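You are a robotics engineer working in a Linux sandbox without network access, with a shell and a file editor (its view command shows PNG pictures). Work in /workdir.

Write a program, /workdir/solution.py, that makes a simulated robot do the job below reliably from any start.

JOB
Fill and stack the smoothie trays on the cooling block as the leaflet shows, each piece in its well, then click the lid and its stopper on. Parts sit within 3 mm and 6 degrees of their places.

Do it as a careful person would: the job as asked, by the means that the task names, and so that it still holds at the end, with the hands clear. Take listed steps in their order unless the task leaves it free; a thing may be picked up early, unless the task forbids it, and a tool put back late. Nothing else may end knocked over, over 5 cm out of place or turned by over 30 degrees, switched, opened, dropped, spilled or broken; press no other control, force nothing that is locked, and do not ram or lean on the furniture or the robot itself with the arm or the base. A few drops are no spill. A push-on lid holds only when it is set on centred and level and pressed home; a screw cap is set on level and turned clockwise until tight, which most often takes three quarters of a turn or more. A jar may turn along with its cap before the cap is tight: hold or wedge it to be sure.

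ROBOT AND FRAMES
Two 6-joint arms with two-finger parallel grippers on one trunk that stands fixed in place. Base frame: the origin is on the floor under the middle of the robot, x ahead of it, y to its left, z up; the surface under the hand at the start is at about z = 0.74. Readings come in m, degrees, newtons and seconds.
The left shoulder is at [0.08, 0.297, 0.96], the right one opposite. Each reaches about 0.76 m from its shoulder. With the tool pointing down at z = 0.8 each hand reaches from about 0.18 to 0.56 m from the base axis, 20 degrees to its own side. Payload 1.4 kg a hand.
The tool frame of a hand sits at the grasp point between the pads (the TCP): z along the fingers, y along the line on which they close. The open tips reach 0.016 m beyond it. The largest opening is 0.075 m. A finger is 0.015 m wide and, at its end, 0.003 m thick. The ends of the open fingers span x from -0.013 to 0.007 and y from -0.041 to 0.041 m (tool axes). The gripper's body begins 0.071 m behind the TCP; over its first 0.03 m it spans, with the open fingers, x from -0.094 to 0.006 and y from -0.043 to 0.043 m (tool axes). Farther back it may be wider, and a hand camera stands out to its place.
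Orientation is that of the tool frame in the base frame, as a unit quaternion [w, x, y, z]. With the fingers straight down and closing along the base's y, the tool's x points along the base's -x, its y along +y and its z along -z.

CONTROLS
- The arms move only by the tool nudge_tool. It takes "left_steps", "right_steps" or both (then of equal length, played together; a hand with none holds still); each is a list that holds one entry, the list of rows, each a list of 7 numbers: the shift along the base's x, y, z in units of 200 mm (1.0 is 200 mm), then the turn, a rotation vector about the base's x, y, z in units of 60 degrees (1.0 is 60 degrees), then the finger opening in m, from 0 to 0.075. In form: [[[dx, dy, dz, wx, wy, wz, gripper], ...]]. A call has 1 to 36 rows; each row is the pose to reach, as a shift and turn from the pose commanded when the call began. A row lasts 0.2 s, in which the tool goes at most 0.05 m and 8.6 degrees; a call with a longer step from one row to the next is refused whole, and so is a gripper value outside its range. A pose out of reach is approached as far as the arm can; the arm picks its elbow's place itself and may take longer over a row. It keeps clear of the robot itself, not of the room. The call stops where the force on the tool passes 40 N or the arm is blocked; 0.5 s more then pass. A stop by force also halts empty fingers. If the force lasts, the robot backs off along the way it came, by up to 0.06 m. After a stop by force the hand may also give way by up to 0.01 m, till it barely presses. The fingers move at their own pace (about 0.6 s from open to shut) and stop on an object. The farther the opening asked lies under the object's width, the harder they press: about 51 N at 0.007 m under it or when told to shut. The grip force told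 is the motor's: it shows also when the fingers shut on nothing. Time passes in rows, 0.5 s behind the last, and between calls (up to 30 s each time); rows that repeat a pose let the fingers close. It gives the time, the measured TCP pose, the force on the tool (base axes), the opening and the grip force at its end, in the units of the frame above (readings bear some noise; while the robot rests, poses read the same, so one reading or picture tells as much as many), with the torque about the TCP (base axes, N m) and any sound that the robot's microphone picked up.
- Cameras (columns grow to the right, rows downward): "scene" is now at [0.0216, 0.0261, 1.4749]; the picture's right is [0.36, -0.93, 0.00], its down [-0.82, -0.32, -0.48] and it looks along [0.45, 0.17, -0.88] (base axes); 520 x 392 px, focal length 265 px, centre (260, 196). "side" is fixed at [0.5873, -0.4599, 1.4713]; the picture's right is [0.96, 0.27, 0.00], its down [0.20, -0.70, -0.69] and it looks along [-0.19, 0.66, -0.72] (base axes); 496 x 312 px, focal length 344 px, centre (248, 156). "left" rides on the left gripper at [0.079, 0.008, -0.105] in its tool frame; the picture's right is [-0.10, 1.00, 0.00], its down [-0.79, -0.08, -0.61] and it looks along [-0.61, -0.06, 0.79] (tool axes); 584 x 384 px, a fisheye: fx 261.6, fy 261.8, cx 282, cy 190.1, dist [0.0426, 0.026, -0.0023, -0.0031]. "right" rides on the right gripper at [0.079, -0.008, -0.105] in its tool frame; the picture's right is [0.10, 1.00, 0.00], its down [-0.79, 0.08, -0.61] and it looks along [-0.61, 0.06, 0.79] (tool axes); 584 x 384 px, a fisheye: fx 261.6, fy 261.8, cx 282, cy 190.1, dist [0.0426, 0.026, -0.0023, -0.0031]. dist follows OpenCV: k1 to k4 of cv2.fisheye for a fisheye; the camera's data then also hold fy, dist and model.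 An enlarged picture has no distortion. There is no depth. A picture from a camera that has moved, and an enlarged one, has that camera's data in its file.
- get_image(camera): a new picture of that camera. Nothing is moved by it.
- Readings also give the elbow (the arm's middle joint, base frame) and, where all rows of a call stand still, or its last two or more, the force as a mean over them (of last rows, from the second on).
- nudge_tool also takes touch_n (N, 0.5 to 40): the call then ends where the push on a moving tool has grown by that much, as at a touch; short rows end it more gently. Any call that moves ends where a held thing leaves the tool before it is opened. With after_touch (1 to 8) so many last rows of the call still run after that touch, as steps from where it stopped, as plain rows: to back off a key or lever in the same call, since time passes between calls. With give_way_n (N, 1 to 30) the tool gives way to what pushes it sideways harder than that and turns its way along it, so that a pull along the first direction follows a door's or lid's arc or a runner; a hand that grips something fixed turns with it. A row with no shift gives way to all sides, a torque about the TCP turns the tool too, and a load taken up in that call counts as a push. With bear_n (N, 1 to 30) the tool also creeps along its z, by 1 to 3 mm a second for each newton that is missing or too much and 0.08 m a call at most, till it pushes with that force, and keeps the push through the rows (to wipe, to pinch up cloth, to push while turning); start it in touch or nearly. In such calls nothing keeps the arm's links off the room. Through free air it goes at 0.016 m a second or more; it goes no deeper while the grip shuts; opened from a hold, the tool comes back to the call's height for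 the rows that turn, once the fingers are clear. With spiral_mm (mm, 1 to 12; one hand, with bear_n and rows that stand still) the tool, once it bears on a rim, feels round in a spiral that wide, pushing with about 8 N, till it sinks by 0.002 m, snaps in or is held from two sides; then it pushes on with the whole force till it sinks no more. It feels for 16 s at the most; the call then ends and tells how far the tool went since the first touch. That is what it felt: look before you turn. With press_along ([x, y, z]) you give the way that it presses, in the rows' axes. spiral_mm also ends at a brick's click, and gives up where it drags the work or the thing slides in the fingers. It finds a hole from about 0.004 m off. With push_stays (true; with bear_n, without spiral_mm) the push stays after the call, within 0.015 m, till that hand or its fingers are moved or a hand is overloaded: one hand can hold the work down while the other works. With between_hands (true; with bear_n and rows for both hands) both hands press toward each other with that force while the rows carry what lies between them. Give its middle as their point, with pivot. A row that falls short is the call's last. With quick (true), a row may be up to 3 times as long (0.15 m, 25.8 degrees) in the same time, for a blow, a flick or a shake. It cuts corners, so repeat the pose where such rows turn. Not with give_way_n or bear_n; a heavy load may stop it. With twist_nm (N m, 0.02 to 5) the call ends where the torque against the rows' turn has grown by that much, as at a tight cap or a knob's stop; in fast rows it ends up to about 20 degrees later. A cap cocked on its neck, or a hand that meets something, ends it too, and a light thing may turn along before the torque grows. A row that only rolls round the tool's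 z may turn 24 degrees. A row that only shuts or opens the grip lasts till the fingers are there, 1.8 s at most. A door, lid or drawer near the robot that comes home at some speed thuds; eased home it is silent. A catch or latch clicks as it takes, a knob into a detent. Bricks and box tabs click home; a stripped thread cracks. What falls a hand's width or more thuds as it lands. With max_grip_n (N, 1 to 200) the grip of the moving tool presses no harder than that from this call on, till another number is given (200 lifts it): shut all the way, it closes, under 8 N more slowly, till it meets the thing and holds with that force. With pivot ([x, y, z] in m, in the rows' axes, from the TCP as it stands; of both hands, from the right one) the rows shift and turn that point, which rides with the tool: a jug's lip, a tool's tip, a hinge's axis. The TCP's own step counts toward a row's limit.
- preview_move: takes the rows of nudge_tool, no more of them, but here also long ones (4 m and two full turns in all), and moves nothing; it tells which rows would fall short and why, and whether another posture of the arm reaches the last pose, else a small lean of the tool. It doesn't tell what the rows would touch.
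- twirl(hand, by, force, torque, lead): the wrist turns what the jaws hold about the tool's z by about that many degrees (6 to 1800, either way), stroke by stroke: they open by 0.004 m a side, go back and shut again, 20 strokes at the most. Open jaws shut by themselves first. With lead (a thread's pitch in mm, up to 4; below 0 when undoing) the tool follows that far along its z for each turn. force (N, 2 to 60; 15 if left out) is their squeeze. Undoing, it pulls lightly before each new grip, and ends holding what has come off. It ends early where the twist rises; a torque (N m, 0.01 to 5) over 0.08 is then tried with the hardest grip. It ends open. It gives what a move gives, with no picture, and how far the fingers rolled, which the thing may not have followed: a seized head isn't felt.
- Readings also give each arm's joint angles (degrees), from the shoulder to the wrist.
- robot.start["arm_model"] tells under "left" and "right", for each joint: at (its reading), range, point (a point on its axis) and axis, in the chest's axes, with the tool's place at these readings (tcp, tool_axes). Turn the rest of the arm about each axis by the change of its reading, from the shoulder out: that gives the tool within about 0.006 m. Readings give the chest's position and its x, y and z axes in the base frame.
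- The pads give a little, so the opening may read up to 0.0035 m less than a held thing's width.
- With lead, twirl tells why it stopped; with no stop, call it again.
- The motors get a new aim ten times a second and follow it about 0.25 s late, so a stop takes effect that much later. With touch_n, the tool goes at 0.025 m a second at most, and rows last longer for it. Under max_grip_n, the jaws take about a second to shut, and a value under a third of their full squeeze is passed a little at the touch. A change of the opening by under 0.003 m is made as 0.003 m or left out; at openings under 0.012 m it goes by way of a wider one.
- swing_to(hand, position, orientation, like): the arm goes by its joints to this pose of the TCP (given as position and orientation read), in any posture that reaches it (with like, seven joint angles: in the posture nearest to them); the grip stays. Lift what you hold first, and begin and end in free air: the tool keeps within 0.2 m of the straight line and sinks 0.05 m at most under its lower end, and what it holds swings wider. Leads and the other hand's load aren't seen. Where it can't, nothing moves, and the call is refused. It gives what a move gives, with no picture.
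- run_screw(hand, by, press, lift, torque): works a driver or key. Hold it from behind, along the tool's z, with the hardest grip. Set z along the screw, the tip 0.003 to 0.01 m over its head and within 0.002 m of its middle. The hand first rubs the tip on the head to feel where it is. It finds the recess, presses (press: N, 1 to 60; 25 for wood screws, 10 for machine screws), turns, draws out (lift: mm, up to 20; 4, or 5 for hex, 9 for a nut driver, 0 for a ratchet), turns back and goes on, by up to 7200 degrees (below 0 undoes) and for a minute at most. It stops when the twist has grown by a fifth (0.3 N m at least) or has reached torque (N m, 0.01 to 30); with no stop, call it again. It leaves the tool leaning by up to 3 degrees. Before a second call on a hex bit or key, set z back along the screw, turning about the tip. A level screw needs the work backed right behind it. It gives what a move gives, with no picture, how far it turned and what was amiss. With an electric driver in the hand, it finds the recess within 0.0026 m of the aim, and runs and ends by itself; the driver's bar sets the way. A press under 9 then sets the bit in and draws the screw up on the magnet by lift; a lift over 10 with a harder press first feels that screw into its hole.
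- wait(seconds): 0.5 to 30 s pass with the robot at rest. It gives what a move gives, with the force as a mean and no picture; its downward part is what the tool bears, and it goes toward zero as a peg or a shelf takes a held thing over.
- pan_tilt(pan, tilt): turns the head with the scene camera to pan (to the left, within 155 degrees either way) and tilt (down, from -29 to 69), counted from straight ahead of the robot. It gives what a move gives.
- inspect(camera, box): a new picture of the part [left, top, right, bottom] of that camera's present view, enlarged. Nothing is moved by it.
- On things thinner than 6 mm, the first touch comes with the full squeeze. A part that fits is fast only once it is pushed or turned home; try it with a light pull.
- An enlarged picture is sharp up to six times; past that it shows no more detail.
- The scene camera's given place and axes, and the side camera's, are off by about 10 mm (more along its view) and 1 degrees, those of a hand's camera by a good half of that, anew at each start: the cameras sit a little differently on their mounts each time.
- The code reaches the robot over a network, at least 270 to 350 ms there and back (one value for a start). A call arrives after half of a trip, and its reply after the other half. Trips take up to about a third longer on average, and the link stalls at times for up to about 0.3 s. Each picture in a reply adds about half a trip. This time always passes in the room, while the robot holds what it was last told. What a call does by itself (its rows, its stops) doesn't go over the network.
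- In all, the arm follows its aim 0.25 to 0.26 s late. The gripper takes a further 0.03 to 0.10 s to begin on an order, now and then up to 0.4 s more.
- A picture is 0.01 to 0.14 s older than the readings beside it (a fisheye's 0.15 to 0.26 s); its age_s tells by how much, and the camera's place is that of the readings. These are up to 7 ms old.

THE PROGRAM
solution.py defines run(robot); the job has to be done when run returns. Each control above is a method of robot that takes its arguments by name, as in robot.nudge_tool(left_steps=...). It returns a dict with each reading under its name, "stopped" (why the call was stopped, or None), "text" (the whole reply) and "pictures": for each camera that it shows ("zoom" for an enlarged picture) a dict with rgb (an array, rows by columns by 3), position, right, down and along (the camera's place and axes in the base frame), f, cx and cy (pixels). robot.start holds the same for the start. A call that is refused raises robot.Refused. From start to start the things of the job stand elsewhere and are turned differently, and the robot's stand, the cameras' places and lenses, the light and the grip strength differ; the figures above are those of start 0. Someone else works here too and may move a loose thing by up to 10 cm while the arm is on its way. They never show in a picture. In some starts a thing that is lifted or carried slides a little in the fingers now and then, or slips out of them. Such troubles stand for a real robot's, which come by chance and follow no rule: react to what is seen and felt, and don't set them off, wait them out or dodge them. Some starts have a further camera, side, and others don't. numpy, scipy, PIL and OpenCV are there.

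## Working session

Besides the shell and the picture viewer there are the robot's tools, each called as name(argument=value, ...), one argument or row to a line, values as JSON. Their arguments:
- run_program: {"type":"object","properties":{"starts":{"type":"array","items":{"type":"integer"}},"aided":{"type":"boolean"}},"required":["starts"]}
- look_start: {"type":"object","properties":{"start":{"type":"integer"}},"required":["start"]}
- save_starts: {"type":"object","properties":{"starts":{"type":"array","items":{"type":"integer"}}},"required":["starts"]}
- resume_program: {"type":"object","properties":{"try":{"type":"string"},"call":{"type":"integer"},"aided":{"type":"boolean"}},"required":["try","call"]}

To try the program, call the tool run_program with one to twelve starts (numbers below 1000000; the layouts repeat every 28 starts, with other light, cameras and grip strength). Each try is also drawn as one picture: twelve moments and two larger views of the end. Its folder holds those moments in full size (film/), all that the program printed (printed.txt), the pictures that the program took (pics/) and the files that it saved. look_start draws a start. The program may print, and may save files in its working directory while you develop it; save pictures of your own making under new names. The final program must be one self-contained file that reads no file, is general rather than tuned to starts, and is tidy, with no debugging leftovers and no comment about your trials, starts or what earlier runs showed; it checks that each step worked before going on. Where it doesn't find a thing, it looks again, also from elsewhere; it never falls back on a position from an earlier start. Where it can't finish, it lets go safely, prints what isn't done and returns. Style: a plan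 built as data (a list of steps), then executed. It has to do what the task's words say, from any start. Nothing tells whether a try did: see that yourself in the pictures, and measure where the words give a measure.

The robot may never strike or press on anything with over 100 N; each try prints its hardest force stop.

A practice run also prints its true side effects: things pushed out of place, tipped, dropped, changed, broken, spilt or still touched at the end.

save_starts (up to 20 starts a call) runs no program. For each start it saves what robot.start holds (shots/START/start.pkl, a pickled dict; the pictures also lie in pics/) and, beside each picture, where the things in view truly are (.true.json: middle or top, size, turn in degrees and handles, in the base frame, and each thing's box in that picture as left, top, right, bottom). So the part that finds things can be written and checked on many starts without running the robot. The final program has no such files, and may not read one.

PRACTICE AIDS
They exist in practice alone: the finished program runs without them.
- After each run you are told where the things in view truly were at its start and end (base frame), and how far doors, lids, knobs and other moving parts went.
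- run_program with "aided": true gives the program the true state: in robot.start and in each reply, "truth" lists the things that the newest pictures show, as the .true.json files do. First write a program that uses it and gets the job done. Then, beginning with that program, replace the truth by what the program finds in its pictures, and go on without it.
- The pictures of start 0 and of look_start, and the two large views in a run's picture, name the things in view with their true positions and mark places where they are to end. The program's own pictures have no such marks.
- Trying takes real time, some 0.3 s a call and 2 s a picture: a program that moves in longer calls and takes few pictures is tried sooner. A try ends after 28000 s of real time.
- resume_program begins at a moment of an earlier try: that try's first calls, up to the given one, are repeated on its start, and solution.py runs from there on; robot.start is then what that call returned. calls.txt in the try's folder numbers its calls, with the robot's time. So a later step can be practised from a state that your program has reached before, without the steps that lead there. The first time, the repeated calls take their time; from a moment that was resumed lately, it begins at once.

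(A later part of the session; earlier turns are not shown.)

```bash
cd /workdir && cat src/d_chain.py src/e_arm.py
```

```text
# ---------------------------------------------------------------- an arm's links

# Joints: azimuth, shoulder, elbow, wrist, side, roll.
AZIMUTH, SHOULDER, ELBOW, WRIST, SIDE, ROLL = range(6)
LOWEST = np.array([-115, -25, 35, -85, -60, -114]) * DEG
HIGHEST = np.array([115, 85, 165, 85, 60, 114]) * DEG
SPARE = np.array([5, 5, 9, 2.3, 5, 3]) * DEG
ARM_BASES = {"left": (0.06, 0.3, 0.96), "right": (0.06, -0.3, 0.96)}
SHOULDER_OUT, UPPER_ARM, FOREARM, WRIST_LINK, HAND_LINK, TCP_ASIDE = 0.02, 0.264, 0.25224, 0.074, 0.1663, 0.044
FOREARM_BEND = 13.76 * DEG


def forward(joints):
    """Tool poses, from the arm's base, for joint angles."""
    azimuth, shoulder, elbow, wrist, side, roll = np.moveaxis(np.asarray(joints)[..., None], -2, 0)
    pitch = shoulder + elbow + wrist
    links = ((UPPER_ARM, shoulder), (FOREARM, shoulder + elbow - FOREARM_BEND), (WRIST_LINK, pitch))
    reach = SHOULDER_OUT * X + sum(length * (np.sin(angle) * X + np.cos(angle) * Z) for length, angle in links)
    swing = rotation(azimuth * Z)
    axes = swing @ rotation(pitch * Y) @ rotation(-side * X) @ rotation(roll * Z)
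    return frame((swing @ reach[..., None])[..., 0] + axes @ [TCP_ASIDE, 0, HAND_LINK], axes)


def inverse(poses):
    """Joint angles for tool poses; for a pose that is too far, the elbow ends just beyond its limit."""
    axes = poses[..., :3, :3]
    x, y, z = np.moveaxis(poses[..., :3, 3] - axes @ [TCP_ASIDE, 0, HAND_LINK], -1, 0)
    azimuth = np.arctan2(y, x)
    local = rotation(-azimuth[..., None] * Z) @ axes
    pitch = np.arctan2(local[..., 0, 2], local[..., 2, 2]) % (2 * np.pi)
    out, up = np.hypot(x, y) - SHOULDER_OUT - WRIST_LINK * np.sin(pitch), z - WRIST_LINK * np.cos(pitch)
    cosine = (out ** 2 + up ** 2 - UPPER_ARM ** 2 - FOREARM ** 2) / (2 * UPPER_ARM * FOREARM)
    cosine = cosine.clip(-1, np.cos(LOWEST[ELBOW] - FOREARM_BEND - DEG))
    bend = np.arccos(cosine)
    shoulder = np.arctan2(out, up) - np.arctan2(FOREARM * np.sin(bend), UPPER_ARM + FOREARM * cosine)
    elbow = bend + FOREARM_BEND
    return np.stack([azimuth, shoulder, elbow, pitch - shoulder - elbow, np.arcsin(local[..., 1, 2].clip(-1, 1)),
                     np.arctan2(local[..., 1, 0], local[..., 1, 1])], -1)


def joint_margin(joints):
    return np.minimum(joints - LOWEST, HIGHEST - joints).min(-1)


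def raised(joints, heights):
    return inverse(moved(forward(joints), np.multiply.outer(heights, Z))).clip(LOWEST - DEG, HIGHEST + DEG)


def derivative(function, at, step=1e-5):
    here = function(at)
    return here, np.array([function(at + step * axis) - here for axis in np.eye(len(at))]).T / step


class Calibration:
    """Where the tool and its camera truly are for given motor readings, refined by every sighting."""

    # Joint zeros, base shift, base tilt, camera turn about the fingertips, sag of five links.
    TYPICAL = np.r_[[0] * 9, np.array([0, -0.95, 0, 0, 0, 0.45, 0.2, 0.4, 0.73, 0.93]) * DEG]
    SPREAD = np.r_[np.array([1.3, 0.25, 0.25, 2.6, 1.6, 2.6]) * DEG, 0.010, 0.010, 0.002,
                   np.array([0.25, 0.3, 0.25, 0.6, 0.15, 0.15, 0.15, 0.2, 0.2, 0.2]) * DEG]
    SHIFT_PER_WRIST_ZERO = 0.26

    def __init__(self, base, mount):
        self.base, self.mount = frame(base), mount
        self.values, self.covariance = self.TYPICAL.copy(), np.diag(self.SPREAD ** 2)

    def stand(self, values):
        return moved(self.base, values[6:9] + self.SHIFT_PER_WRIST_ZERO * values[WRIST] * X, (*values[9:11], 0))

    @staticmethod
    def deviation(joints, values):
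        _, shoulder, elbow, wrist, side, _ = np.moveaxis(joints, -1, 0)
        forearm, pitch, sag = np.sin(shoulder + elbow - FOREARM_BEND), shoulder + elbow + wrist, values[14:]
        return values[:6] + np.stack([0 * side, sag[0] * np.sin(shoulder) + sag[1] * forearm, sag[2] * forearm,
                                      sag[3] * np.sin(pitch), sag[4] * np.sin(side) * np.cos(pitch), 0 * side], -1)

    def tool(self, joints, values=None):
        values = self.values if values is None else values
        return self.stand(values) @ forward(joints + self.deviation(joints, values))

    def camera(self, joints, values=None):
        values = self.values if values is None else values
        return self.tool(joints, values) @ frame(TIPS, rotation(values[11:14])) @ frame(-TIPS) @ self.mount

    def joints(self, poses):
        true = inverse(inv(self.stand(self.values)) @ poses)
        return true - self.deviation(true - self.values[:6], self.values)

    def learn(self, joints, seen, known, covariance):
        """Take in that a thing whose pose is known was seen so from the camera. False if that can't be."""
        def mismatch(values):
            return np.concatenate(difference(self.camera(joints, values) @ seen, known))

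        values = self.values
        for _ in range(3):
            residual, jacobian = derivative(mismatch, values)
            residual = residual + jacobian @ (self.values - values)
            weight = inv(jacobian @ self.covariance @ jacobian.T + covariance)
            gain = self.covariance @ jacobian.T @ weight
            values = self.values - gain @ residual
        if residual @ weight @ residual > 30:
            return False
        self.values, self.covariance = values, self.covariance - gain @ jacobian @ self.covariance
        return True



# ---------------------------------------------------------------- cameras and arms

class Camera:
    """Takes enlarged pictures of given places."""

    def __init__(self, robot, name):
        self.robot, self.name, self.lens = robot, name, robot.start["pictures"][name]
        self.fisheye, self.cast = self.lens.get("model") == "fisheye", np.array([-0.055, 0.04])

    def pixels(self, local):
        lens, off_axis = self.lens, norm(local[:, :2], axis=1, keepdims=True) + 1e-9
        angle = np.arctan2(off_axis, local[:, 2:]).clip(0, 1.4)
        if self.fisheye:
            radius = angle * (1 + sum(k * angle ** (2 * n + 2) for n, k in enumerate(lens["dist"])))
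        else:
            radius = np.tan(angle)
        return local[:, :2] / off_axis * radius * lens["f"] + [lens["cx"], lens["cy"]]

    def enlarge(self, pose, box):
        return View(self.robot.inspect(camera=self.name, box=[int(v) for v in box])["pictures"]["zoom"], pose, self.cast)

    def look(self, pose, points):
        """A picture that shows some points; of a fisheye's field only the middle enlarges well."""
        size = np.array(self.lens["rgb"].shape[1::-1])
        span = np.minimum(size, size.min() - 8) if self.fisheye else size
        low, high = (size - span) / 2, (size + span) / 2
        pixels = self.pixels(transform(inv(pose), points)).clip(low, high)
        half = np.clip((np.ptp(pixels, axis=0) / span).max(), size[0] / span[0] / 6, 1) * span / 2
        middle = np.clip((pixels.min(0) + pixels.max(0)) / 2, low + half, high - half)
        return self.enlarge(pose, [*(middle - half), *(middle + half)])


class Arm:
    """One arm: moves in joint space against the joints' friction, and knows where its hand and camera are."""

    DROOP = np.array([0, -0.18, -0.12, 0, 0, 0]) * DEG
    BACKLASH = np.array([0.18, 0.09, 0, 0, 0.08, 0.05]) * DEG
    PARKED = {"left": np.array([110, 5, 100, 75, 0, 0]) * DEG, "right": np.array([-100, 5, 100, 75, 0, 0]) * DEG}

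    def __init__(self, robot, side):
        self.robot, self.side, self.camera = robot, side, Camera(robot, side)
        self.links = np.zeros(6)
        self.read(robot.start)
        self.aim, self.anchored, self.opening = self.motors, False, WIDEST
        self.calibration = Calibration(ARM_BASES[side], inv(self.reading) @ camera_pose(self.camera.lens))

    def read(self, reply):
        w, *xyz = reply[f"{self.side}_orientation"]
        self.reading = frame(reply[f"{self.side}_position"], Rotation.from_quat([*xyz, w]).as_matrix())
        angles, mirror = reply[f"{self.side}_joint angles"], 1 if self.side == "left" else -1
        self.motors = np.array([-mirror * angles[0], angles[1], angles[3], angles[4],
                                mirror * (angles[5] - 90), -mirror * angles[6]]) * DEG
        self.links = np.clip(self.links, self.motors - self.BACKLASH, self.motors + self.BACKLASH)
        self.gap, self.grip_force = reply[f"{self.side}_finger_gap"], reply[f"{self.side}_finger_force"]
        return reply

    @staticmethod
    def friction(joints):
        """How far each joint's aim has to lead it; the shoulder's share grows with its load."""
        load = np.sin(joints[..., SHOULDER, None]).clip(0) * (np.arange(6) == SHOULDER)
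        return (np.array([0.34, 0.75, 0.80, 0.73, 0.72, 0.69]) + 1.0 * load) * DEG

    @property
    def tool(self):
        return self.calibration.tool(self.links)

    def look(self, points):
        view = self.camera.look(self.calibration.camera(self.links), points)
        fingers = view.cover(finger_solids(self.gap) + [PALM], self.tool)
        view.hidden = ndimage.binary_dilation(fingers, iterations=int(0.0008 * view.scale(self.tool[:3, 3])) + 2)
        return view

    def find_mount(self):
        """Find where the camera sits on the hand from the outline of the fingers."""
        view = self.camera.enlarge(self.calibration.mount, (182, 90, 382, 290))
        fingers = Shape("dark", 0.05, finger_solids(self.gap, FINGER[:3]), roughness=0.00025)
        found = fit([view], fingers, np.eye(4), freedom(0.005, 0.6, 0.6), 0.016)
        self.calibration.mount = inv(found.pose) @ self.calibration.mount
        return found.support

    def anchor(self):
        """Command the present pose outright, so that the commanded pose is known again."""
        pose = frame(ARM_BASES[self.side]) @ forward(self.motors)
        x, y, z, w = Rotation.from_matrix(pose[:3, :3]).as_quat().tolist()
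        reply = self.robot.swing_to(hand=self.side, position=pose[:3, 3].tolist(), orientation=[w, x, y, z])
        self.aim, self.anchored = self.motors, not reply["stopped"]
        self.read(reply)

    def back_off(self):
        """After a stop, lift the hand off whatever it met and anchor it anew."""
        inward = unit((ARM_BASES[self.side] - self.reading[:3, 3]) * [1, 1, 0])
        for shift in (0.025 * Z, 0.025 * (Z + inward), 0.025 * (Z - inward)):
            if not self.anchored:
                self.nudge(np.outer([0.3, 0.7, 1, 1], shift), np.zeros((4, 3)))
                with suppress(self.robot.Refused):
                    self.anchor()

    def nudge(self, shifts, spins, **options):
        rows = np.c_[np.divide(shifts, 0.2), np.divide(spins, 60 * DEG), [self.opening] * len(shifts)]
        return self.read(self.robot.nudge_tool(**{f"{self.side}_steps": [rows.tolist()]}, **options))

    def send(self, aims, hold=4, **options):
        """Command a run of joint aims, split into rows of allowed length, and let the arm come to rest."""
        rows = [self.aim]
        for aim in np.clip(aims, LOWEST - SPARE, HIGHEST + SPARE):
            shift, spin = difference(forward(aim), forward(rows[-1]))
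            rows += list(np.linspace(rows[-1], aim, int(max(norm(shift) / 0.048, norm(spin) / (8.3 * DEG))) + 2)[1:])
        rows = np.array(rows[1:] + rows[-1:] * hold)
        for first in range(0, len(rows), 36):
            batch = rows[first:first + 36]
            reply = self.nudge(*difference(forward(batch), forward(self.aim)), **options)
            self.aim = batch[-1]
            if reply["stopped"] or "out of reach" in reply["text"]:
                self.anchored = False
                raise Setback(f"the {self.side} arm did not get there: {reply['stopped'] or 'out of reach'}")
        return reply

    def rest(self, hold=1, **options):
        """Aim every joint at where it stands, so that it neither pushes nor creeps."""
        return self.send([self.motors + self.DROOP], hold, **options)

    def follow(self, path, **options):
        """Run through joint waypoints, each joint led by its friction and the slower wrist joints a row ahead."""
        path = np.vstack([self.motors, path])
        ahead = np.vstack([path[1:], path[-1]])
        heading = ahead - np.vstack([path[0], path[:-1]])
        aims = np.hstack([path[:, :WRIST], ahead[:, WRIST:]])
        lead = self.friction(path) * np.tanh(heading / (0.03 * DEG))
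        lead[:2, SHOULDER] *= 1.3
        return self.send(aims + self.DROOP + lead, **options)

    def without_shoulder(self, joints, target, point, lever):
        """Joint angles that bring a point of the tool to its target while the shoulder, which moves in jerks, stays."""
        joints, free = joints.copy(), np.arange(6) != SHOULDER
        for _ in range(3):
            poses = self.calibration.tool(joints + 1e-5 * np.eye(7, 6, -1))
            errors = np.hstack(difference(poses @ frame(point), target @ frame(point))) * [1, 1, 1, lever, lever, lever]
            joints[free] -= np.linalg.lstsq((errors[1:] - errors[0])[free].T / 1e-5, errors[0], rcond=None)[0]
        return joints.clip(LOWEST - SPARE + DEG, HIGHEST + SPARE - DEG)

    def settle(self, target, point, tolerance, lever=0.02, rounds=8):
        """Creep, joint by joint, until a point of the tool is within tolerance of its target. Returns the miss."""
        lead = self.friction(self.motors)
        for attempt in range(rounds + 1):
            wanted = self.without_shoulder(self.links, target, point, lever)
            poses = self.calibration.tool(np.vstack([self.links + np.diag(wanted - self.links), wanted]))
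            shifts, spins = difference(poses @ frame(point), self.tool @ frame(point))
            *misses, miss = np.hypot(norm(shifts * [1, 1, 0.6], axis=1), lever * norm(spins, axis=1))
            if miss < tolerance or attempt == rounds:
                return miss
            way = np.sign(wanted - self.links) * (np.array(misses) >= min(0.55 * tolerance, max(misses)))
            goal = np.where(way, wanted + way * self.BACKLASH, self.motors)
            shares = np.linspace(0, 1, int(miss / 0.0015) + 2)[1:, None]
            shares = np.where(np.arange(6) < WRIST, shares, np.minimum(shares + shares[0], 1))
            self.send(self.motors + shares * (goal - self.motors) + way * lead + self.DROOP)
            lead = np.clip(lead + 0.35 * way * (goal - self.motors), 0, 3 * self.friction(goal))

    def glide(self, path, pace, **options):
        """Follow a fine path at the given metres per row, starting and ending gently."""
        path = np.vstack([self.motors, path])
        shifts, spins = difference(forward(path[1:]), forward(path[:-1]))
        rows = np.r_[0, np.cumsum(np.maximum(norm(shifts, axis=1) / pace, norm(spins, axis=1) / (7 * DEG)) + 1e-9)]
        count = int(rows[-1] + 2.5)
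        speeds = np.minimum(np.minimum(np.arange(count), np.arange(count)[::-1]) * 0.4 + 0.3, 1)
        marks = np.cumsum(speeds) / speeds.sum() * rows[-1]
        return self.follow(np.transpose([np.interp(marks, rows, angles) for angles in path.T]), **options)

    def rise(self, height):
        """Lift the fingertips straight up by a little."""
        self.glide([self.without_shoulder(self.motors, moved(self.tool, height * Z), TIPS, 0.02)], 0.004, hold=1)

    def poise(self, target, point, height):
        """Go to a height over the target, with the shoulder already where the target needs it."""
        joints = self.without_shoulder(self.calibration.joints(target), moved(target, height * Z), point, 0.02)
        self.glide([joints], 0.007)

    def open(self, opening):
        self.opening = float(np.clip(opening, 0, WIDEST))
        self.rest(hold=3)

    def shut(self, force):
        self.opening = 0.0
        self.rest(hold=9, max_grip_n=force)
```

```bash
cd /workdir && cat src/f_room.py src/g_plan.py
```

```text
# ---------------------------------------------------------------- finding things

@dataclass(eq=False)
class Thing:
    kind: str
    pose: np.ndarray
    support: float = 1.0

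    @property
    def place(self):
        return self.pose[:3, 3]


def small_things(view, kinds, z):
    """The patches in a view that have the colour and about the outline of a small part with its middle at height z."""
    height, width = view.hidden.shape
    points = view.on_plane(np.stack(np.meshgrid(np.arange(width), np.arange(height)), -1), z)
    scale = view.scale(points[height // 2, width // 2])
    tone = chroma(cv2.GaussianBlur(view.rgb, (0, 0), min(0.0013 * scale, 2.5))) - view.cast
    rival = np.min([colour_distance(tone, colour) for colour in ("grey", "wood")], 0).clip(0, 1.7)
    found = []
    for kind in kinds:
        shape = SHAPES[kind]
        like = (colour_distance(tone, shape.colour) < rival) & ~view.hidden
        density = cv2.GaussianBlur(like.astype(np.float32), (0, 0), 0.007 * scale)
        peaks = (density == ndimage.maximum_filter(density, int(0.025 * scale) | 1)) & (density > 0.4) & (density < 0.99)
        patch = points[like]
        for centre in points[peaks]:
            for _ in range(3):
                near = patch[norm(patch - centre, axis=1) < 1.2 * shape.radius + 0.003]
                centre = near.mean(0) if len(near) else centre
            if len(near) < 10 or not view.shows(view.project(centre + circle(0.012, 0)[0])).all():
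                continue
            along = np.linalg.eigh(np.cov(near[:, :2].T))[1][:, 1]
            pose = level(centre - Z * np.vstack(shape.solids)[:, 2].mean(), np.arctan2(along[1], along[0]))
            covered = view.cover(shape.solids, pose)
            around = (norm(patch - centre, axis=1) < shape.radius + 0.008).sum()
            overlap = (covered & like).sum() / (around + (covered & ~like).sum())
            if overlap > 0.25:
                found.append(Thing(kind, pose, overlap))
    return found


def distinct(things):
    kept = []
    for thing in sorted(things, key=lambda thing: -thing.support):
        if all(norm(thing.place - other.place) > 0.019 for other in kept):
            kept.append(thing)
    return kept


def drop_of(kind, poses):
    """How far a part's lowest point lies under its origin."""
    return -(poses[..., 2, :3] @ np.vstack(BODIES[kind]).T).min(-1)


def around(place, radius):
    return circle(radius, 0, count=12)[0] + place


def resting_pose(views, thing, floors, reach):
    """Fit a small part, lying flat on one of the floors if the pictures allow that, else leaning or on its side."""
    kind, shape = thing.kind, SHAPES[thing.kind]

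    def attempt(place, axes, height, loose, reach):
        start = frame(views[0].on_plane(views[0].project(place), height), axes[:3, :3])
        return fit(views, shape, start, loose, reach, slack=0.003)

    def best(fits):
        return max(fits, key=lambda found: found.support)

    upright = turn(Z, yaw_of(thing.pose))
    flat = best(attempt(thing.place, upright, floor + drop_of(kind, upright), freedom(0.01, 0.3, 20, 0.0007), reach)
                for floor in floors)
    if flat.support > (0.62 if len(floors) == 1 else 0.72):
        return flat
    if kind in ROUND:
        spins = np.vstack([circle(angle * DEG, 0, count=count)[0] for angle, count in ((0, 1), (30, 5), (90, 7))])
    else:
        spins = np.array([(0, 0, 0), (64, 0, 0), (-64, 0, 0), (0, 25, 0), (0, -25, 0)]) * DEG
    tilted = best(attempt(flat.pose[:3, 3], axes, min(floors) + 0.002 + drop_of(kind, axes), freedom(0.005, 12, 20, 0.003), 0.005)
                  for axes in [*(flat.pose @ frame(axes=rotation(spins))), thing.pose])
    return tilted if tilted.support > flat.support + 0.05 else flat


def holder_in(view, board):
    """The stopper's wooden ring, told from the wooden board by its dark hole."""
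    cell = 0.001
    rgb, points = from_above(view, board[:3, 3], 0.17, BOARD_Z + 0.008, cell)
    radii = norm(np.mgrid[-13:14, -13:14], axis=0)
    ring = ((radii > 6.5) & (radii < 10.8)).astype(np.float32)
    match = np.pad(cv2.matchTemplate(rgb.mean(-1), ring, cv2.TM_CCOEFF_NORMED), 13)
    match *= cv2.blur(view.likeness(rgb, "wood"), (15, 15)) > 0.5
    best = np.unravel_index(match.argmax(), match.shape)
    return [Thing("holder", level(points[best] - 0.004 * Z), match[best])] if match[best] > 0.45 else []


def corner_heights(pose):
    return transform(pose, box((*-RIM_HALF, 0), (*RIM_HALF, 0)))[..., 2]


def nested(thing, base):
    """Whether a tray or the lid lies level in the rim of the part below it."""
    offset = inv(base.pose @ frame(RISE[thing.kind] * Z)) @ thing.pose
    return np.abs(corner_heights(offset)).max() < 0.0025 and norm(offset[:2, 3]) < 0.12


class Room:
    """What stands where on the table, as the head camera sees it."""

    def __init__(self, robot):
        self.robot, self.camera = robot, Camera(robot, "scene")
        self.things, self.stacked = [], ["block"]
        self.board, self.table_edge, self.overview, self.stack_view = None, 0.0, None, None
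        self.misalignment, self.half_righted = np.eye(4), []
        self.turn_head(*HEAD_POSES[0])

    def turn_head(self, pan, tilt):
        self.robot.pan_tilt(pan=pan, tilt=tilt)
        self.head = camera_pose(self.robot.get_image(camera="scene")["pictures"]["scene"])

    def look(self, points):
        return self.camera.look(self.head @ self.misalignment, points)

    def all(self, *kinds):
        return [thing for thing in self.things if thing.kind in kinds]

    def the(self, kind):
        if not self.all(kind):
            raise Setback(f"the {kind} is not in sight")
        return self.all(kind)[0]

    @property
    def top(self):
        return self.the(self.stacked[-1])

    def level_camera(self):
        """Correct the camera's height and tilt so that the rims lie level at their known heights."""
        rims = self.all("block", *TRAYS)
        corners = transform(np.array([rim.pose for rim in rims]), box((*-RIM_HALF, 0), (*RIM_HALF, 0)))
        heights = np.array([[USUAL_TOP[rim.kind]] for rim in rims])
        eye = self.head @ self.misalignment

        def correction(values):
            return moved(eye, values[0] * Z, (*values[1:], 0)) @ inv(eye)

        def errors(values):
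            return (transform(correction(values), corners)[..., 2] - heights).ravel() / 0.0005

        values = np.zeros(3)
        for loss in ("soft_l1", "cauchy"):
            values = least_squares(errors, values, loss=loss, x_scale=0.01).x
        self.misalignment = inv(self.head) @ correction(values) @ eye
        self.things = []

    def flat_guesses(self, kind, view):
        """Rough poses for the block, a tray or the lid, the likeliest first."""
        stack_z = USUAL_TOP["block"] + sum(RISE[part] for part in {kind, *self.stacked})
        guesses = []
        for z in {stack_z} if kind in self.stacked else {stack_z, USUAL_TOP[kind]}:
            if kind == "lid":
                guesses += lid_guesses(view, (0.45, 0.1), 0.5, z)
            else:
                depth = BLOCK_HEIGHT if kind == "block" else TRAY_HEIGHT
                guesses += [match_box(view, pixels, z, depth)[0] for pixels in blobs(view.mask(SHAPES[kind].colour))[:2]]
        rough = [fit([view], SHAPES[kind], guess, freedom(0.01, 1.5, 5, 0.006), 0.012) for guess in guesses]
        return [found.pose for found in sorted(rough, key=lambda found: -found.support)]

    def find_flat(self, kind, view):
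        """Find the block, a tray or the lid in a view, and refine it in a closer one unless it stands as before."""
        shape, known = SHAPES[kind], self.all(kind)
        if known:
            again = fit([view], shape, known[0].pose, freedom(0.003, 0.1, 2, 0.0003), 0.004)
            shift, spin = difference(again.pose, known[0].pose)
            if again.support > 0.3 and norm(shift) + shape.radius * norm(spin) < 0.0015:
                return known
        for guess in self.flat_guesses(kind, view)[:2]:
            close = self.look(around(guess[:3, 3], 0.125))
            found = fit([close], shape, guess, freedom(0.01, 3, 3, 0.015), 0.008)
            for spin in around(0, 14 * DEG)[::3] @ guess[:3, :3].T:
                if found.support < 0.55:
                    leaning = fit([close], shape, moved(guess, spin=spin), freedom(0.02, 10, 8), 0.02)
                    found = max(found, leaning, key=lambda entry: entry.support)
            if found.support > 0.4:
                half_turn = any(found.pose[:3, 0] @ thing.pose[:3, 0] < 0 for thing in known)
                return [Thing(kind, found.pose @ turn(Z, np.pi * half_turn), found.support)]
        return []

    def find_board(self):
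        """The pose of the board that holds the pieces, and the table's near edge."""
        rgb, points = from_above(self.overview, (0.5, 0.0), 0.45, BOARD_Z, 0.003)
        wood = ndimage.binary_closing(self.overview.likeness(rgb, "wood") > 0.5)
        patches = [patch for patch in blobs(wood) if len(patch) > 2000]
        if patches:
            patch = min(patches, key=lambda patch: patch[:, 1].mean())
            centre, sides, degrees = cv2.minAreaRect(points[patch[:, 1], patch[:, 0], :2].astype(np.float32))
            if self.board is None or norm(np.sort(sides)[::-1] - 2 * BOARD_HALF) < 0.012:
                self.board = level((*centre, BOARD_Z), (degrees + 90 * (sides[0] < sides[1])) * DEG)
        if self.board is None:
            raise Setback("the board with the pieces is not in sight")
        if not self.table_edge:
            xs, (x, y) = points[0, :, 0], self.board[:2, 3]
            brightness = np.median(rgb[np.abs(points[:, 0, 1] - y) < 0.25].mean(-1), 0)
            dark = brightness < 0.6 * np.median(brightness[xs > x])
            self.table_edge = xs[dark & (xs < x - BOARD_HALF[0] - 0.02)].max(initial=PLATE_EDGE)

    def floors(self, place):
        """The heights of the surfaces that a small part at this place may rest on."""
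        heights = [TABLE_Z]
        slabs = [(self.board, BOARD_HALF, 0)] + [(thing.pose, RIM_HALF, FLOOR_Z[thing.kind]) for thing in self.all(*FLOOR_Z)]
        for pose, half, floor in slabs:
            local = transform(inv(pose), place)[:2]
            inside = (half - np.abs(local)).min()
            if inside > -0.035:
                heights = heights * int(inside < 0.015) + [transform(pose, (*local, floor))[2]]
        return heights

    def top_up(self, pose):
        """Of a piece's two look-alike poses the one whose top faces up or, if it is toppled, the way that it fell."""
        fall = self.board[:3, :2] @ (transform(inv(self.board), pose[:3, 3])[:2] / BOARD_HALF) ** 5
        for place, way in self.half_righted:
            fall = way if norm(place - pose[:3, 3]) < 0.03 else fall
        return pose @ turn(X, np.pi * (pose[:3, 2] @ (fall if tilt_of(pose) > TOPPLED else Z) < 0))

    def find_small(self, view):
        """The small parts in a view, other than those on the stack."""
        top, hidden = self.top, view.hidden
        view.hidden = (hidden | view.cover(LEAFLET, frame(self.board[:3, 3]))
                       | view.cover([box((*-RIM_HALF - 0.002, TABLE_Z - top.place[2]), (*RIM_HALF + 0.002, 0))], top.pose))
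        found, view.hidden = small_things(view, SMALL, BOARD_Z + 0.008), hidden
        for thing in found:
            height = np.mean(self.floors(thing.place)).clip(0, BOARD_Z + LID_HEIGHT) + drop_of(thing.kind, thing.pose)
            thing.pose[:3, 3] = view.on_plane(view.project(thing.place), height)
        return [thing for thing in found if thing.place[0] > self.table_edge + 0.004]

    def find_on_stack(self):
        """Measure the top of the stack closely, and find the small parts that lie on it."""
        top = self.top
        view = self.stack_view = self.look(around(top.place - 0.01 * Z, 0.115))
        top.pose = fit([view], SHAPES[top.kind], top.pose, freedom(0.003, 1, 2), 0.004).pose
        view.hidden = ~view.cover([box((*-RIM_HALF + WALL, 0), (*RIM_HALF - WALL, 0))], top.pose)
        kinds = {"block": (), "lid": ("stopper",)}.get(top.kind, PIECES)
        return small_things(view, kinds, top.place[2] + FLOOR_Z[top.kind] + 0.009)

    def on_stack(self, thing):
        local = transform(inv(self.top.pose), thing.place)
        return (np.abs(local[:2]) < RIM_HALF).all() and local[2] > WELL_FLOOR_Z

    def sits(self, kind, seat):
        """Whether a small part of this kind lies flat in its seat on top of the stack."""
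        if not any(norm(thing.place - seat[:3, 3]) < 0.012 for thing in self.all(kind)):
            return False
        found = fit([self.stack_view], SHAPES[kind], seat, freedom(0.004, 0.3, 10, 0.0003), 0.005)
        shift, spin = difference(found.pose, seat)
        return found.support > 0.35 and norm(shift) < 0.0026 and (kind in ROUND or abs(spin[2]) < 4.5 * DEG)

    def follow_stack(self):
        """Find the top of the stack again, and move along with it what is known to lie on it."""
        top = self.top
        for found in self.find_flat(top.kind, self.look(around(top.place, 0.25))):
            motion = found.pose @ inv(top.pose)
            for thing in list(filter(self.on_stack, self.things)):
                thing.pose = motion @ thing.pose

    def survey_flats(self):
        """Find the trays, the lid and the top of the stack; the arms have to be out of the way."""
        view = self.overview = self.look(box((0.24, -0.4, TABLE_Z), (0.75, 0.84, BOARD_Z + TRAY_HEIGHT)))
        if self.board is None:
            tones = chroma(from_above(view, (0.55, 0.1), 0.3, TABLE_Z, 0.01)[0]).reshape(-1, 2)
            view.cast = self.camera.cast = commonest_tone(tones, view.cast)
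        self.find_board()
        view.hidden = view.cover(LEAFLET[3:], frame(self.board[:3, 3]))
        flats = [thing for kind in RISE if kind not in self.stacked for thing in self.find_flat(kind, view)]
        top = self.all(self.stacked[-1])
        over = [thing for thing, base in product(flats, top) if norm(thing.place - base.place) < 0.1]
        if over and nested(over[0], top[0]):
            self.stacked.append(over[0].kind)
            self.things = flats
        else:
            self.things = flats + (top if over else self.find_flat(self.stacked[-1], view))

    def survey_small(self):
        """Find the pieces, the stopper and its holder."""
        found = self.find_small(self.overview)
        for thing in found:
            thing.support *= 0.6
        for ahead in (-0.09, 0.11):
            view = self.look(box((-0.13, -0.2, 0), (0.13, 0.2, 0)) + self.board[:3, 3] + ahead * X)
            found += self.find_small(view) + holder_in(view, self.board)
        self.things += distinct([thing for thing in found + self.find_on_stack() if thing.support > 0.35])

# ---------------------------------------------------------------- keeping clear and choosing grips

def hand_points(opening):
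    """Points on the fingers, palm, camera and wrist, in the tool frame."""
    rails = [[(row[x], side * (opening / 2 + row[y]), row[0]) for row in FINGER]
             for x, y, side in product((1, 2), (3, 4), (1, -1))]
    heights = np.array([0.016, 0.012, 0.007, 0.002, -0.004, -0.01, -0.017, -0.025, -0.034, -0.044, -0.051, -0.058])
    fingers = np.array([[np.interp(-heights, -FINGER[:, 0], column) for column in np.transpose(rail)] for rail in rails])
    fingers = np.concatenate([fingers, (fingers[2:4] + fingers[6:8]) / 2]).transpose(0, 2, 1).reshape(-1, 3)
    palm = list(product(np.linspace(-0.097, 0.01, 6), np.linspace(-0.05, 0.05, 5), [-0.053]))
    camera = lathe([(0.0, -0.092), (0.021, -0.098), (0.026, -0.115)], 8) + 0.079 * X
    wrist = lathe([(0.032, -0.11), (0.035, -0.16), (0.05, -0.2)], 8) - TCP_ASIDE * X
    return np.vstack([fingers, palm, PALM, camera, wrist, [(0.035, 0, -0.11)]])


class Terrain:
    """A height map of everything that a hand must keep clear of, widened by several margins."""

    CELL, CORNER, CELLS = 0.0015, np.array([0.1, -0.55]), (560, 960)
    PENALTIES = {0.0015: 30, 0.003: 2.5, 0.006: 0.8, 0.012: 0.25}

    def __init__(self, room, without=None):
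        self.heights = np.full(self.CELLS, TABLE_Z, np.float32)
        solids = [PLATE, transform(room.board, box((*-BOARD_HALF, 0), (*BOARD_HALF, 0)))]
        solids += [strip + room.board[:3, 3] for strip in LEAFLET]
        solids += [transform(thing.pose, solid) for thing in room.things if thing is not without for solid in BODIES[thing.kind]]
        for solid in sorted(solids, key=lambda solid: solid[:, 2].max()):
            outline = np.round((solid[:, :2] - self.CORNER) / self.CELL)[:, ::-1].astype(np.int32)
            cv2.fillConvexPoly(self.heights, cv2.convexHull(outline), float(max(solid[:, 2].max(), TABLE_Z)))
        self.widened = []
        for margin in self.PENALTIES:
            cells = round(margin / self.CELL)
            disc = norm(np.mgrid[-cells:cells + 1, -cells:cells + 1], axis=0) < cells - 0.2
            self.widened.append(cv2.dilate(self.heights, disc.astype(np.uint8)).ravel())

    def cells(self, points):
        cells = ((points[..., :2] - self.CORNER) / self.CELL + 0.5).astype(int).clip(0, np.subtract(self.CELLS, 1))
        return cells @ [self.CELLS[1], 1]

    def crowding(self, poses, points):
        """A penalty for each pose that grows as the points come near things."""
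        points = transform(poses, points)
        cells = self.cells(points)
        depths = [(heights[cells] - points[..., 2]).max(-1) for heights in self.widened]
        return sum(penalty * np.clip((depth + 0.002) / 0.003, 0, 1) for penalty, depth in zip(self.PENALTIES.values(), depths))

    def free_spots(self, spots, radius):
        """Those of some places around which the table or the board is bare, at the height of that surface."""
        cells = self.cells(spots[:, None] + np.vstack([around(0, reach) for reach in np.linspace(0, radius, 4)]))
        low, high = self.heights.ravel()[cells].min(1), self.widened[-1][cells].max(1)
        return np.c_[spots[:, :2], high][(high < low + 0.001) & (high < BOARD_Z + 0.001)]

    def lift_needed(self, poses, points):
        points = transform(poses, points)
        return (self.widened[-1][self.cells(points)] - points[..., 2]).max(-1)


Grip = namedtuple("Grip", "width opening force point")
GRIPS = {
    "banana": Grip(0.031, 0.011, 4.0, 0.0115 * Z),
    "apricot": Grip(0.031, 0.011, 4.0, 0.012 * Z),
    "date": Grip(0.020, 0.011, 4.0, 0.012 * Z),
    "nut": Grip(0.020, 0.011, 4.0, 0.012 * Z),
    "stopper": Grip(0.014, 0.016, 25, 0.011 * Z),
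    "lid": Grip(2 * KNOB_RADIUS, 0.016, 45, 0.0105 * Z),
    **dict.fromkeys(TRAYS, Grip(WALL, 0.019, 45, 0.006 * Z)),
}
LONG_WIDTH = 0.040
STEEPEST = 43 * DEG
RELAY_COST, BLOCKED_COST = 5.0, 25.0


def holds(thing):
    """Ways to hold a thing from above: tool poses in its frame, the widths gripped and how much each is disliked."""
    kind, width = thing.kind, GRIPS[thing.kind].width
    if kind in TRAYS:
        spots = [(level((along, side * (RIM_HALF[1] - WALL / 2), -0.009)), width, 250 * along ** 2)
                 for side in (1, -1) for along in (-0.06, -0.03, 0, 0.03, 0.06)]
        spots += [(level((side * (RIM_HALF[0] - WALL / 2), along, -0.009), np.pi / 2), width, 0.5 + 250 * along ** 2)
                  for side in (1, -1) for along in (-0.03, 0, 0.03)]
    elif kind in ROUND or kind == "lid":
        height = {"stopper": 0.011, "lid": 0.0085}.get(kind, 0)
        spots = [(level(height * Z, yaw), width, 0) for yaw in np.arange(0, 180, 15) * DEG]
    else:
        spots = [(np.eye(4), width, 0), (turn(Z, np.pi / 2), LONG_WIDTH, 0.7)]
        spots += [(turn(X, roll), 0.017, 1.0) for roll in (-60 * DEG, 60 * DEG) if tilt_of(thing.pose) > 45 * DEG]
    skews = np.array([0, -10, 10, -20, 20, -28, 28] if kind in TRAYS else [0, -8, 8] if kind in PIECES else [0]) * DEG
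    index, half_turn, skew, lean = np.array(list(product(range(len(spots)), (0, np.pi), skews, np.arange(0, 360, 7.5) * DEG))).T
    places, widths, dislikes = (np.array(column)[index.astype(int)] for column in zip(*spots))
    axes = places @ turn(Z, half_turn)
    taken, held = (axes @ turn(X, angle) @ turn(Y, np.pi - lean) for angle in (skew, skew * (kind not in TRAYS)))
    up = (thing.pose @ taken)[:, 2]
    offset = frame(-GRIPS[kind].point + 0.004 * up[:, :1] * X - np.abs(up[:, 1:2]) * widths[:, None] * 0.3 * Z)
    keep = -up[:, 2] > np.cos(STEEPEST)
    dislikes = dislikes + (skew != 0) * 1.0 + 5 * np.abs(skew)
    return (taken @ offset)[keep], (held @ offset)[keep], widths[keep], dislikes[keep]


def pose_costs(arm, terrain, poses, opening):
    """How awkward each tool pose is: its lean, nearness to the joints' limits and to things, and a blocked view."""
    joints = arm.calibration.joints(poses)
    margin = joint_margin(joints)
    costs = np.where(margin > 0, (tilt_of(poses) / (30 * DEG)) ** 2 + 3 * np.exp(-margin.clip(0) / (5 * DEG)), np.inf)
    sight = np.linspace(0.5 * TIPS, arm.calibration.mount[:3, 3], 12)[4:]
    reachable = np.isfinite(costs)
    _, first, back = np.unique(poses[reachable].round(4) + 0.0, axis=0, return_index=True, return_inverse=True)
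    crowding = [terrain.crowding(batch, hand_points(opening)) + 0.05 * terrain.crowding(batch, sight)
                for batch in np.array_split(poses[reachable][first], len(first) // 500 + 1)]
    costs[reachable] += np.concatenate(crowding)[back.ravel()]
    return costs + 0.05 * joints[..., ROLL] ** 2


def turned_copies(kind, pose):
    """The poses in which a part looks the same."""
    return pose @ turn(Z, np.arange(0, 360, 15 if kind in ROUND else 180) * DEG)


@dataclass(eq=False)
class Grasp:
    """pose: the tool's as it takes the thing; hold: the same in the thing's frame; direct: it can go to its seat so."""
    cost: float
    arm: Arm
    thing: Thing
    pose: np.ndarray
    hold: np.ndarray
    width: float
    direct: bool

    @property
    def point(self):
        """Where the thing's origin is in the tool frame."""
        return inv(self.hold)[:3, 3]

    @property
    def opening(self):
        return self.width + GRIPS[self.thing.kind].opening

    @property
    def load(self):
        return transform(inv(self.hold), np.vstack(BODIES[self.thing.kind]))


def best_grasp(arm, terrain, thing, seat, failed=(), near=None):
    """The best way for an arm to take a thing: for carrying it to its seat if that can be, else for setting it down."""
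    taken, held, widths, costs = holds(thing)
    poses, onward = thing.pose @ taken, np.full(len(taken), np.inf)
    for width in set(widths):
        rows = widths == width
        costs[rows] += pose_costs(arm, terrain, poses[rows], width + GRIPS[thing.kind].opening)
        rows &= costs < costs.min() + 12
        if rows.any() and not (thing.kind in PIECES and tilt_of(thing.pose) > TOPPLED):
            goals = turned_copies(thing.kind, seat) @ held[rows, None]
            onward[rows] = 1.5 * pose_costs(arm, terrain, goals, width + GRIPS[thing.kind].opening).min(1)
    for pose in failed:
        shifts, spins = difference(poses, pose)
        costs += 1.5 * (norm(shifts, axis=1) < 0.02) * np.exp(-(norm(spins, axis=1) / (30 * DEG)) ** 2)
    if near is not None:
        shifts, spins = difference(poses, near)
        costs += np.tanh(norm(shifts, axis=1) / 0.1) + np.tanh(norm(spins, axis=1) / (20 * DEG))
    askew = np.arccos(np.clip(-held[:, 2, 2], -1, 1))
    relay = RELAY_COST + 5 * np.maximum(askew - 37 * DEG, 0) + 8 * np.abs(held[:, 2, 1])
    if thing.kind not in PIECES:
        relay = relay + np.inf
    elif arm.side == "left" and tilt_of(thing.pose) < 10 * DEG:
        relay = relay + 2 * RELAY_COST
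    best = np.argmin(costs + np.minimum(onward, relay))
    return Grasp(costs[best] + min(onward[best], relay[best]), arm, thing, poses[best], held[best], widths[best],
                 onward[best] < relay[best])


def relay_poses(grasp, terrain, table_edge):
    """Poses in which a piece can be set down for the left arm, upright or nearer to that, and a cost for each."""
    kind, up = grasp.thing.kind, grasp.thing.pose[2, :3]
    grid = np.array(list(product(np.arange(table_edge + 0.07, 0.52, 0.012), np.arange(-0.16, 0.3, 0.012), [0])))
    spots, costs = [], []
    for radius, cramped in ((0.042, 0), (0.03, 1), (0.02, 3)):
        free = terrain.free_spots(grid, radius)
        awkward = sum(((norm((free - ARM_BASES[side])[:, :2], axis=1) - 0.43) / 0.08) ** 2 for side in {"left", grasp.arm.side})
        best = np.argsort(awkward)[:15:3]
        spots, costs = [*spots, *free[best]], [*costs, *awkward[best] + cramped]
    leans = [lean * DEG for lean in (0, 15, 30, 42, 60)[:4 if kind in ROUND else 5] if not lean or up[2] < np.cos((lean + 30) * DEG)]
    leans += [np.arccos(up[2])] * int(up[2] < np.cos(15 * DEG))
    index, lean, yaw = np.reshape(list(product(range(len(spots)), leans, np.arange(0, 360, 15) * DEG)), (-1, 3)).T
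    if not len(index):
        raise Setback(f"there is no room to set the {kind} down")
    poses = turn(Z, yaw) @ turn(unit(np.cross(up, Z)), lean)
    poses[:, :3, 3] = np.array(spots)[index.astype(int)] + drop_of(kind, poses)[:, None] * Z
    return poses, np.array(costs)[index.astype(int)] + np.minimum((lean / (25 * DEG)) ** 2, 6) + 8 * ((lean > 0) & (np.cos(lean) < up[2] + 0.01))


Step = namedtuple("Step", "action part onto well")


def seat_of(step, base):
    """Where a step's part belongs, for the pose of what it goes onto."""
    if step.well:
        return base @ frame((*WELLS[step.well], WELL_FLOOR_Z + drop_of(step.part, np.eye(4))))
    return base @ frame(RISE.get(step.part, KNOB_HEIGHT) * Z)
```

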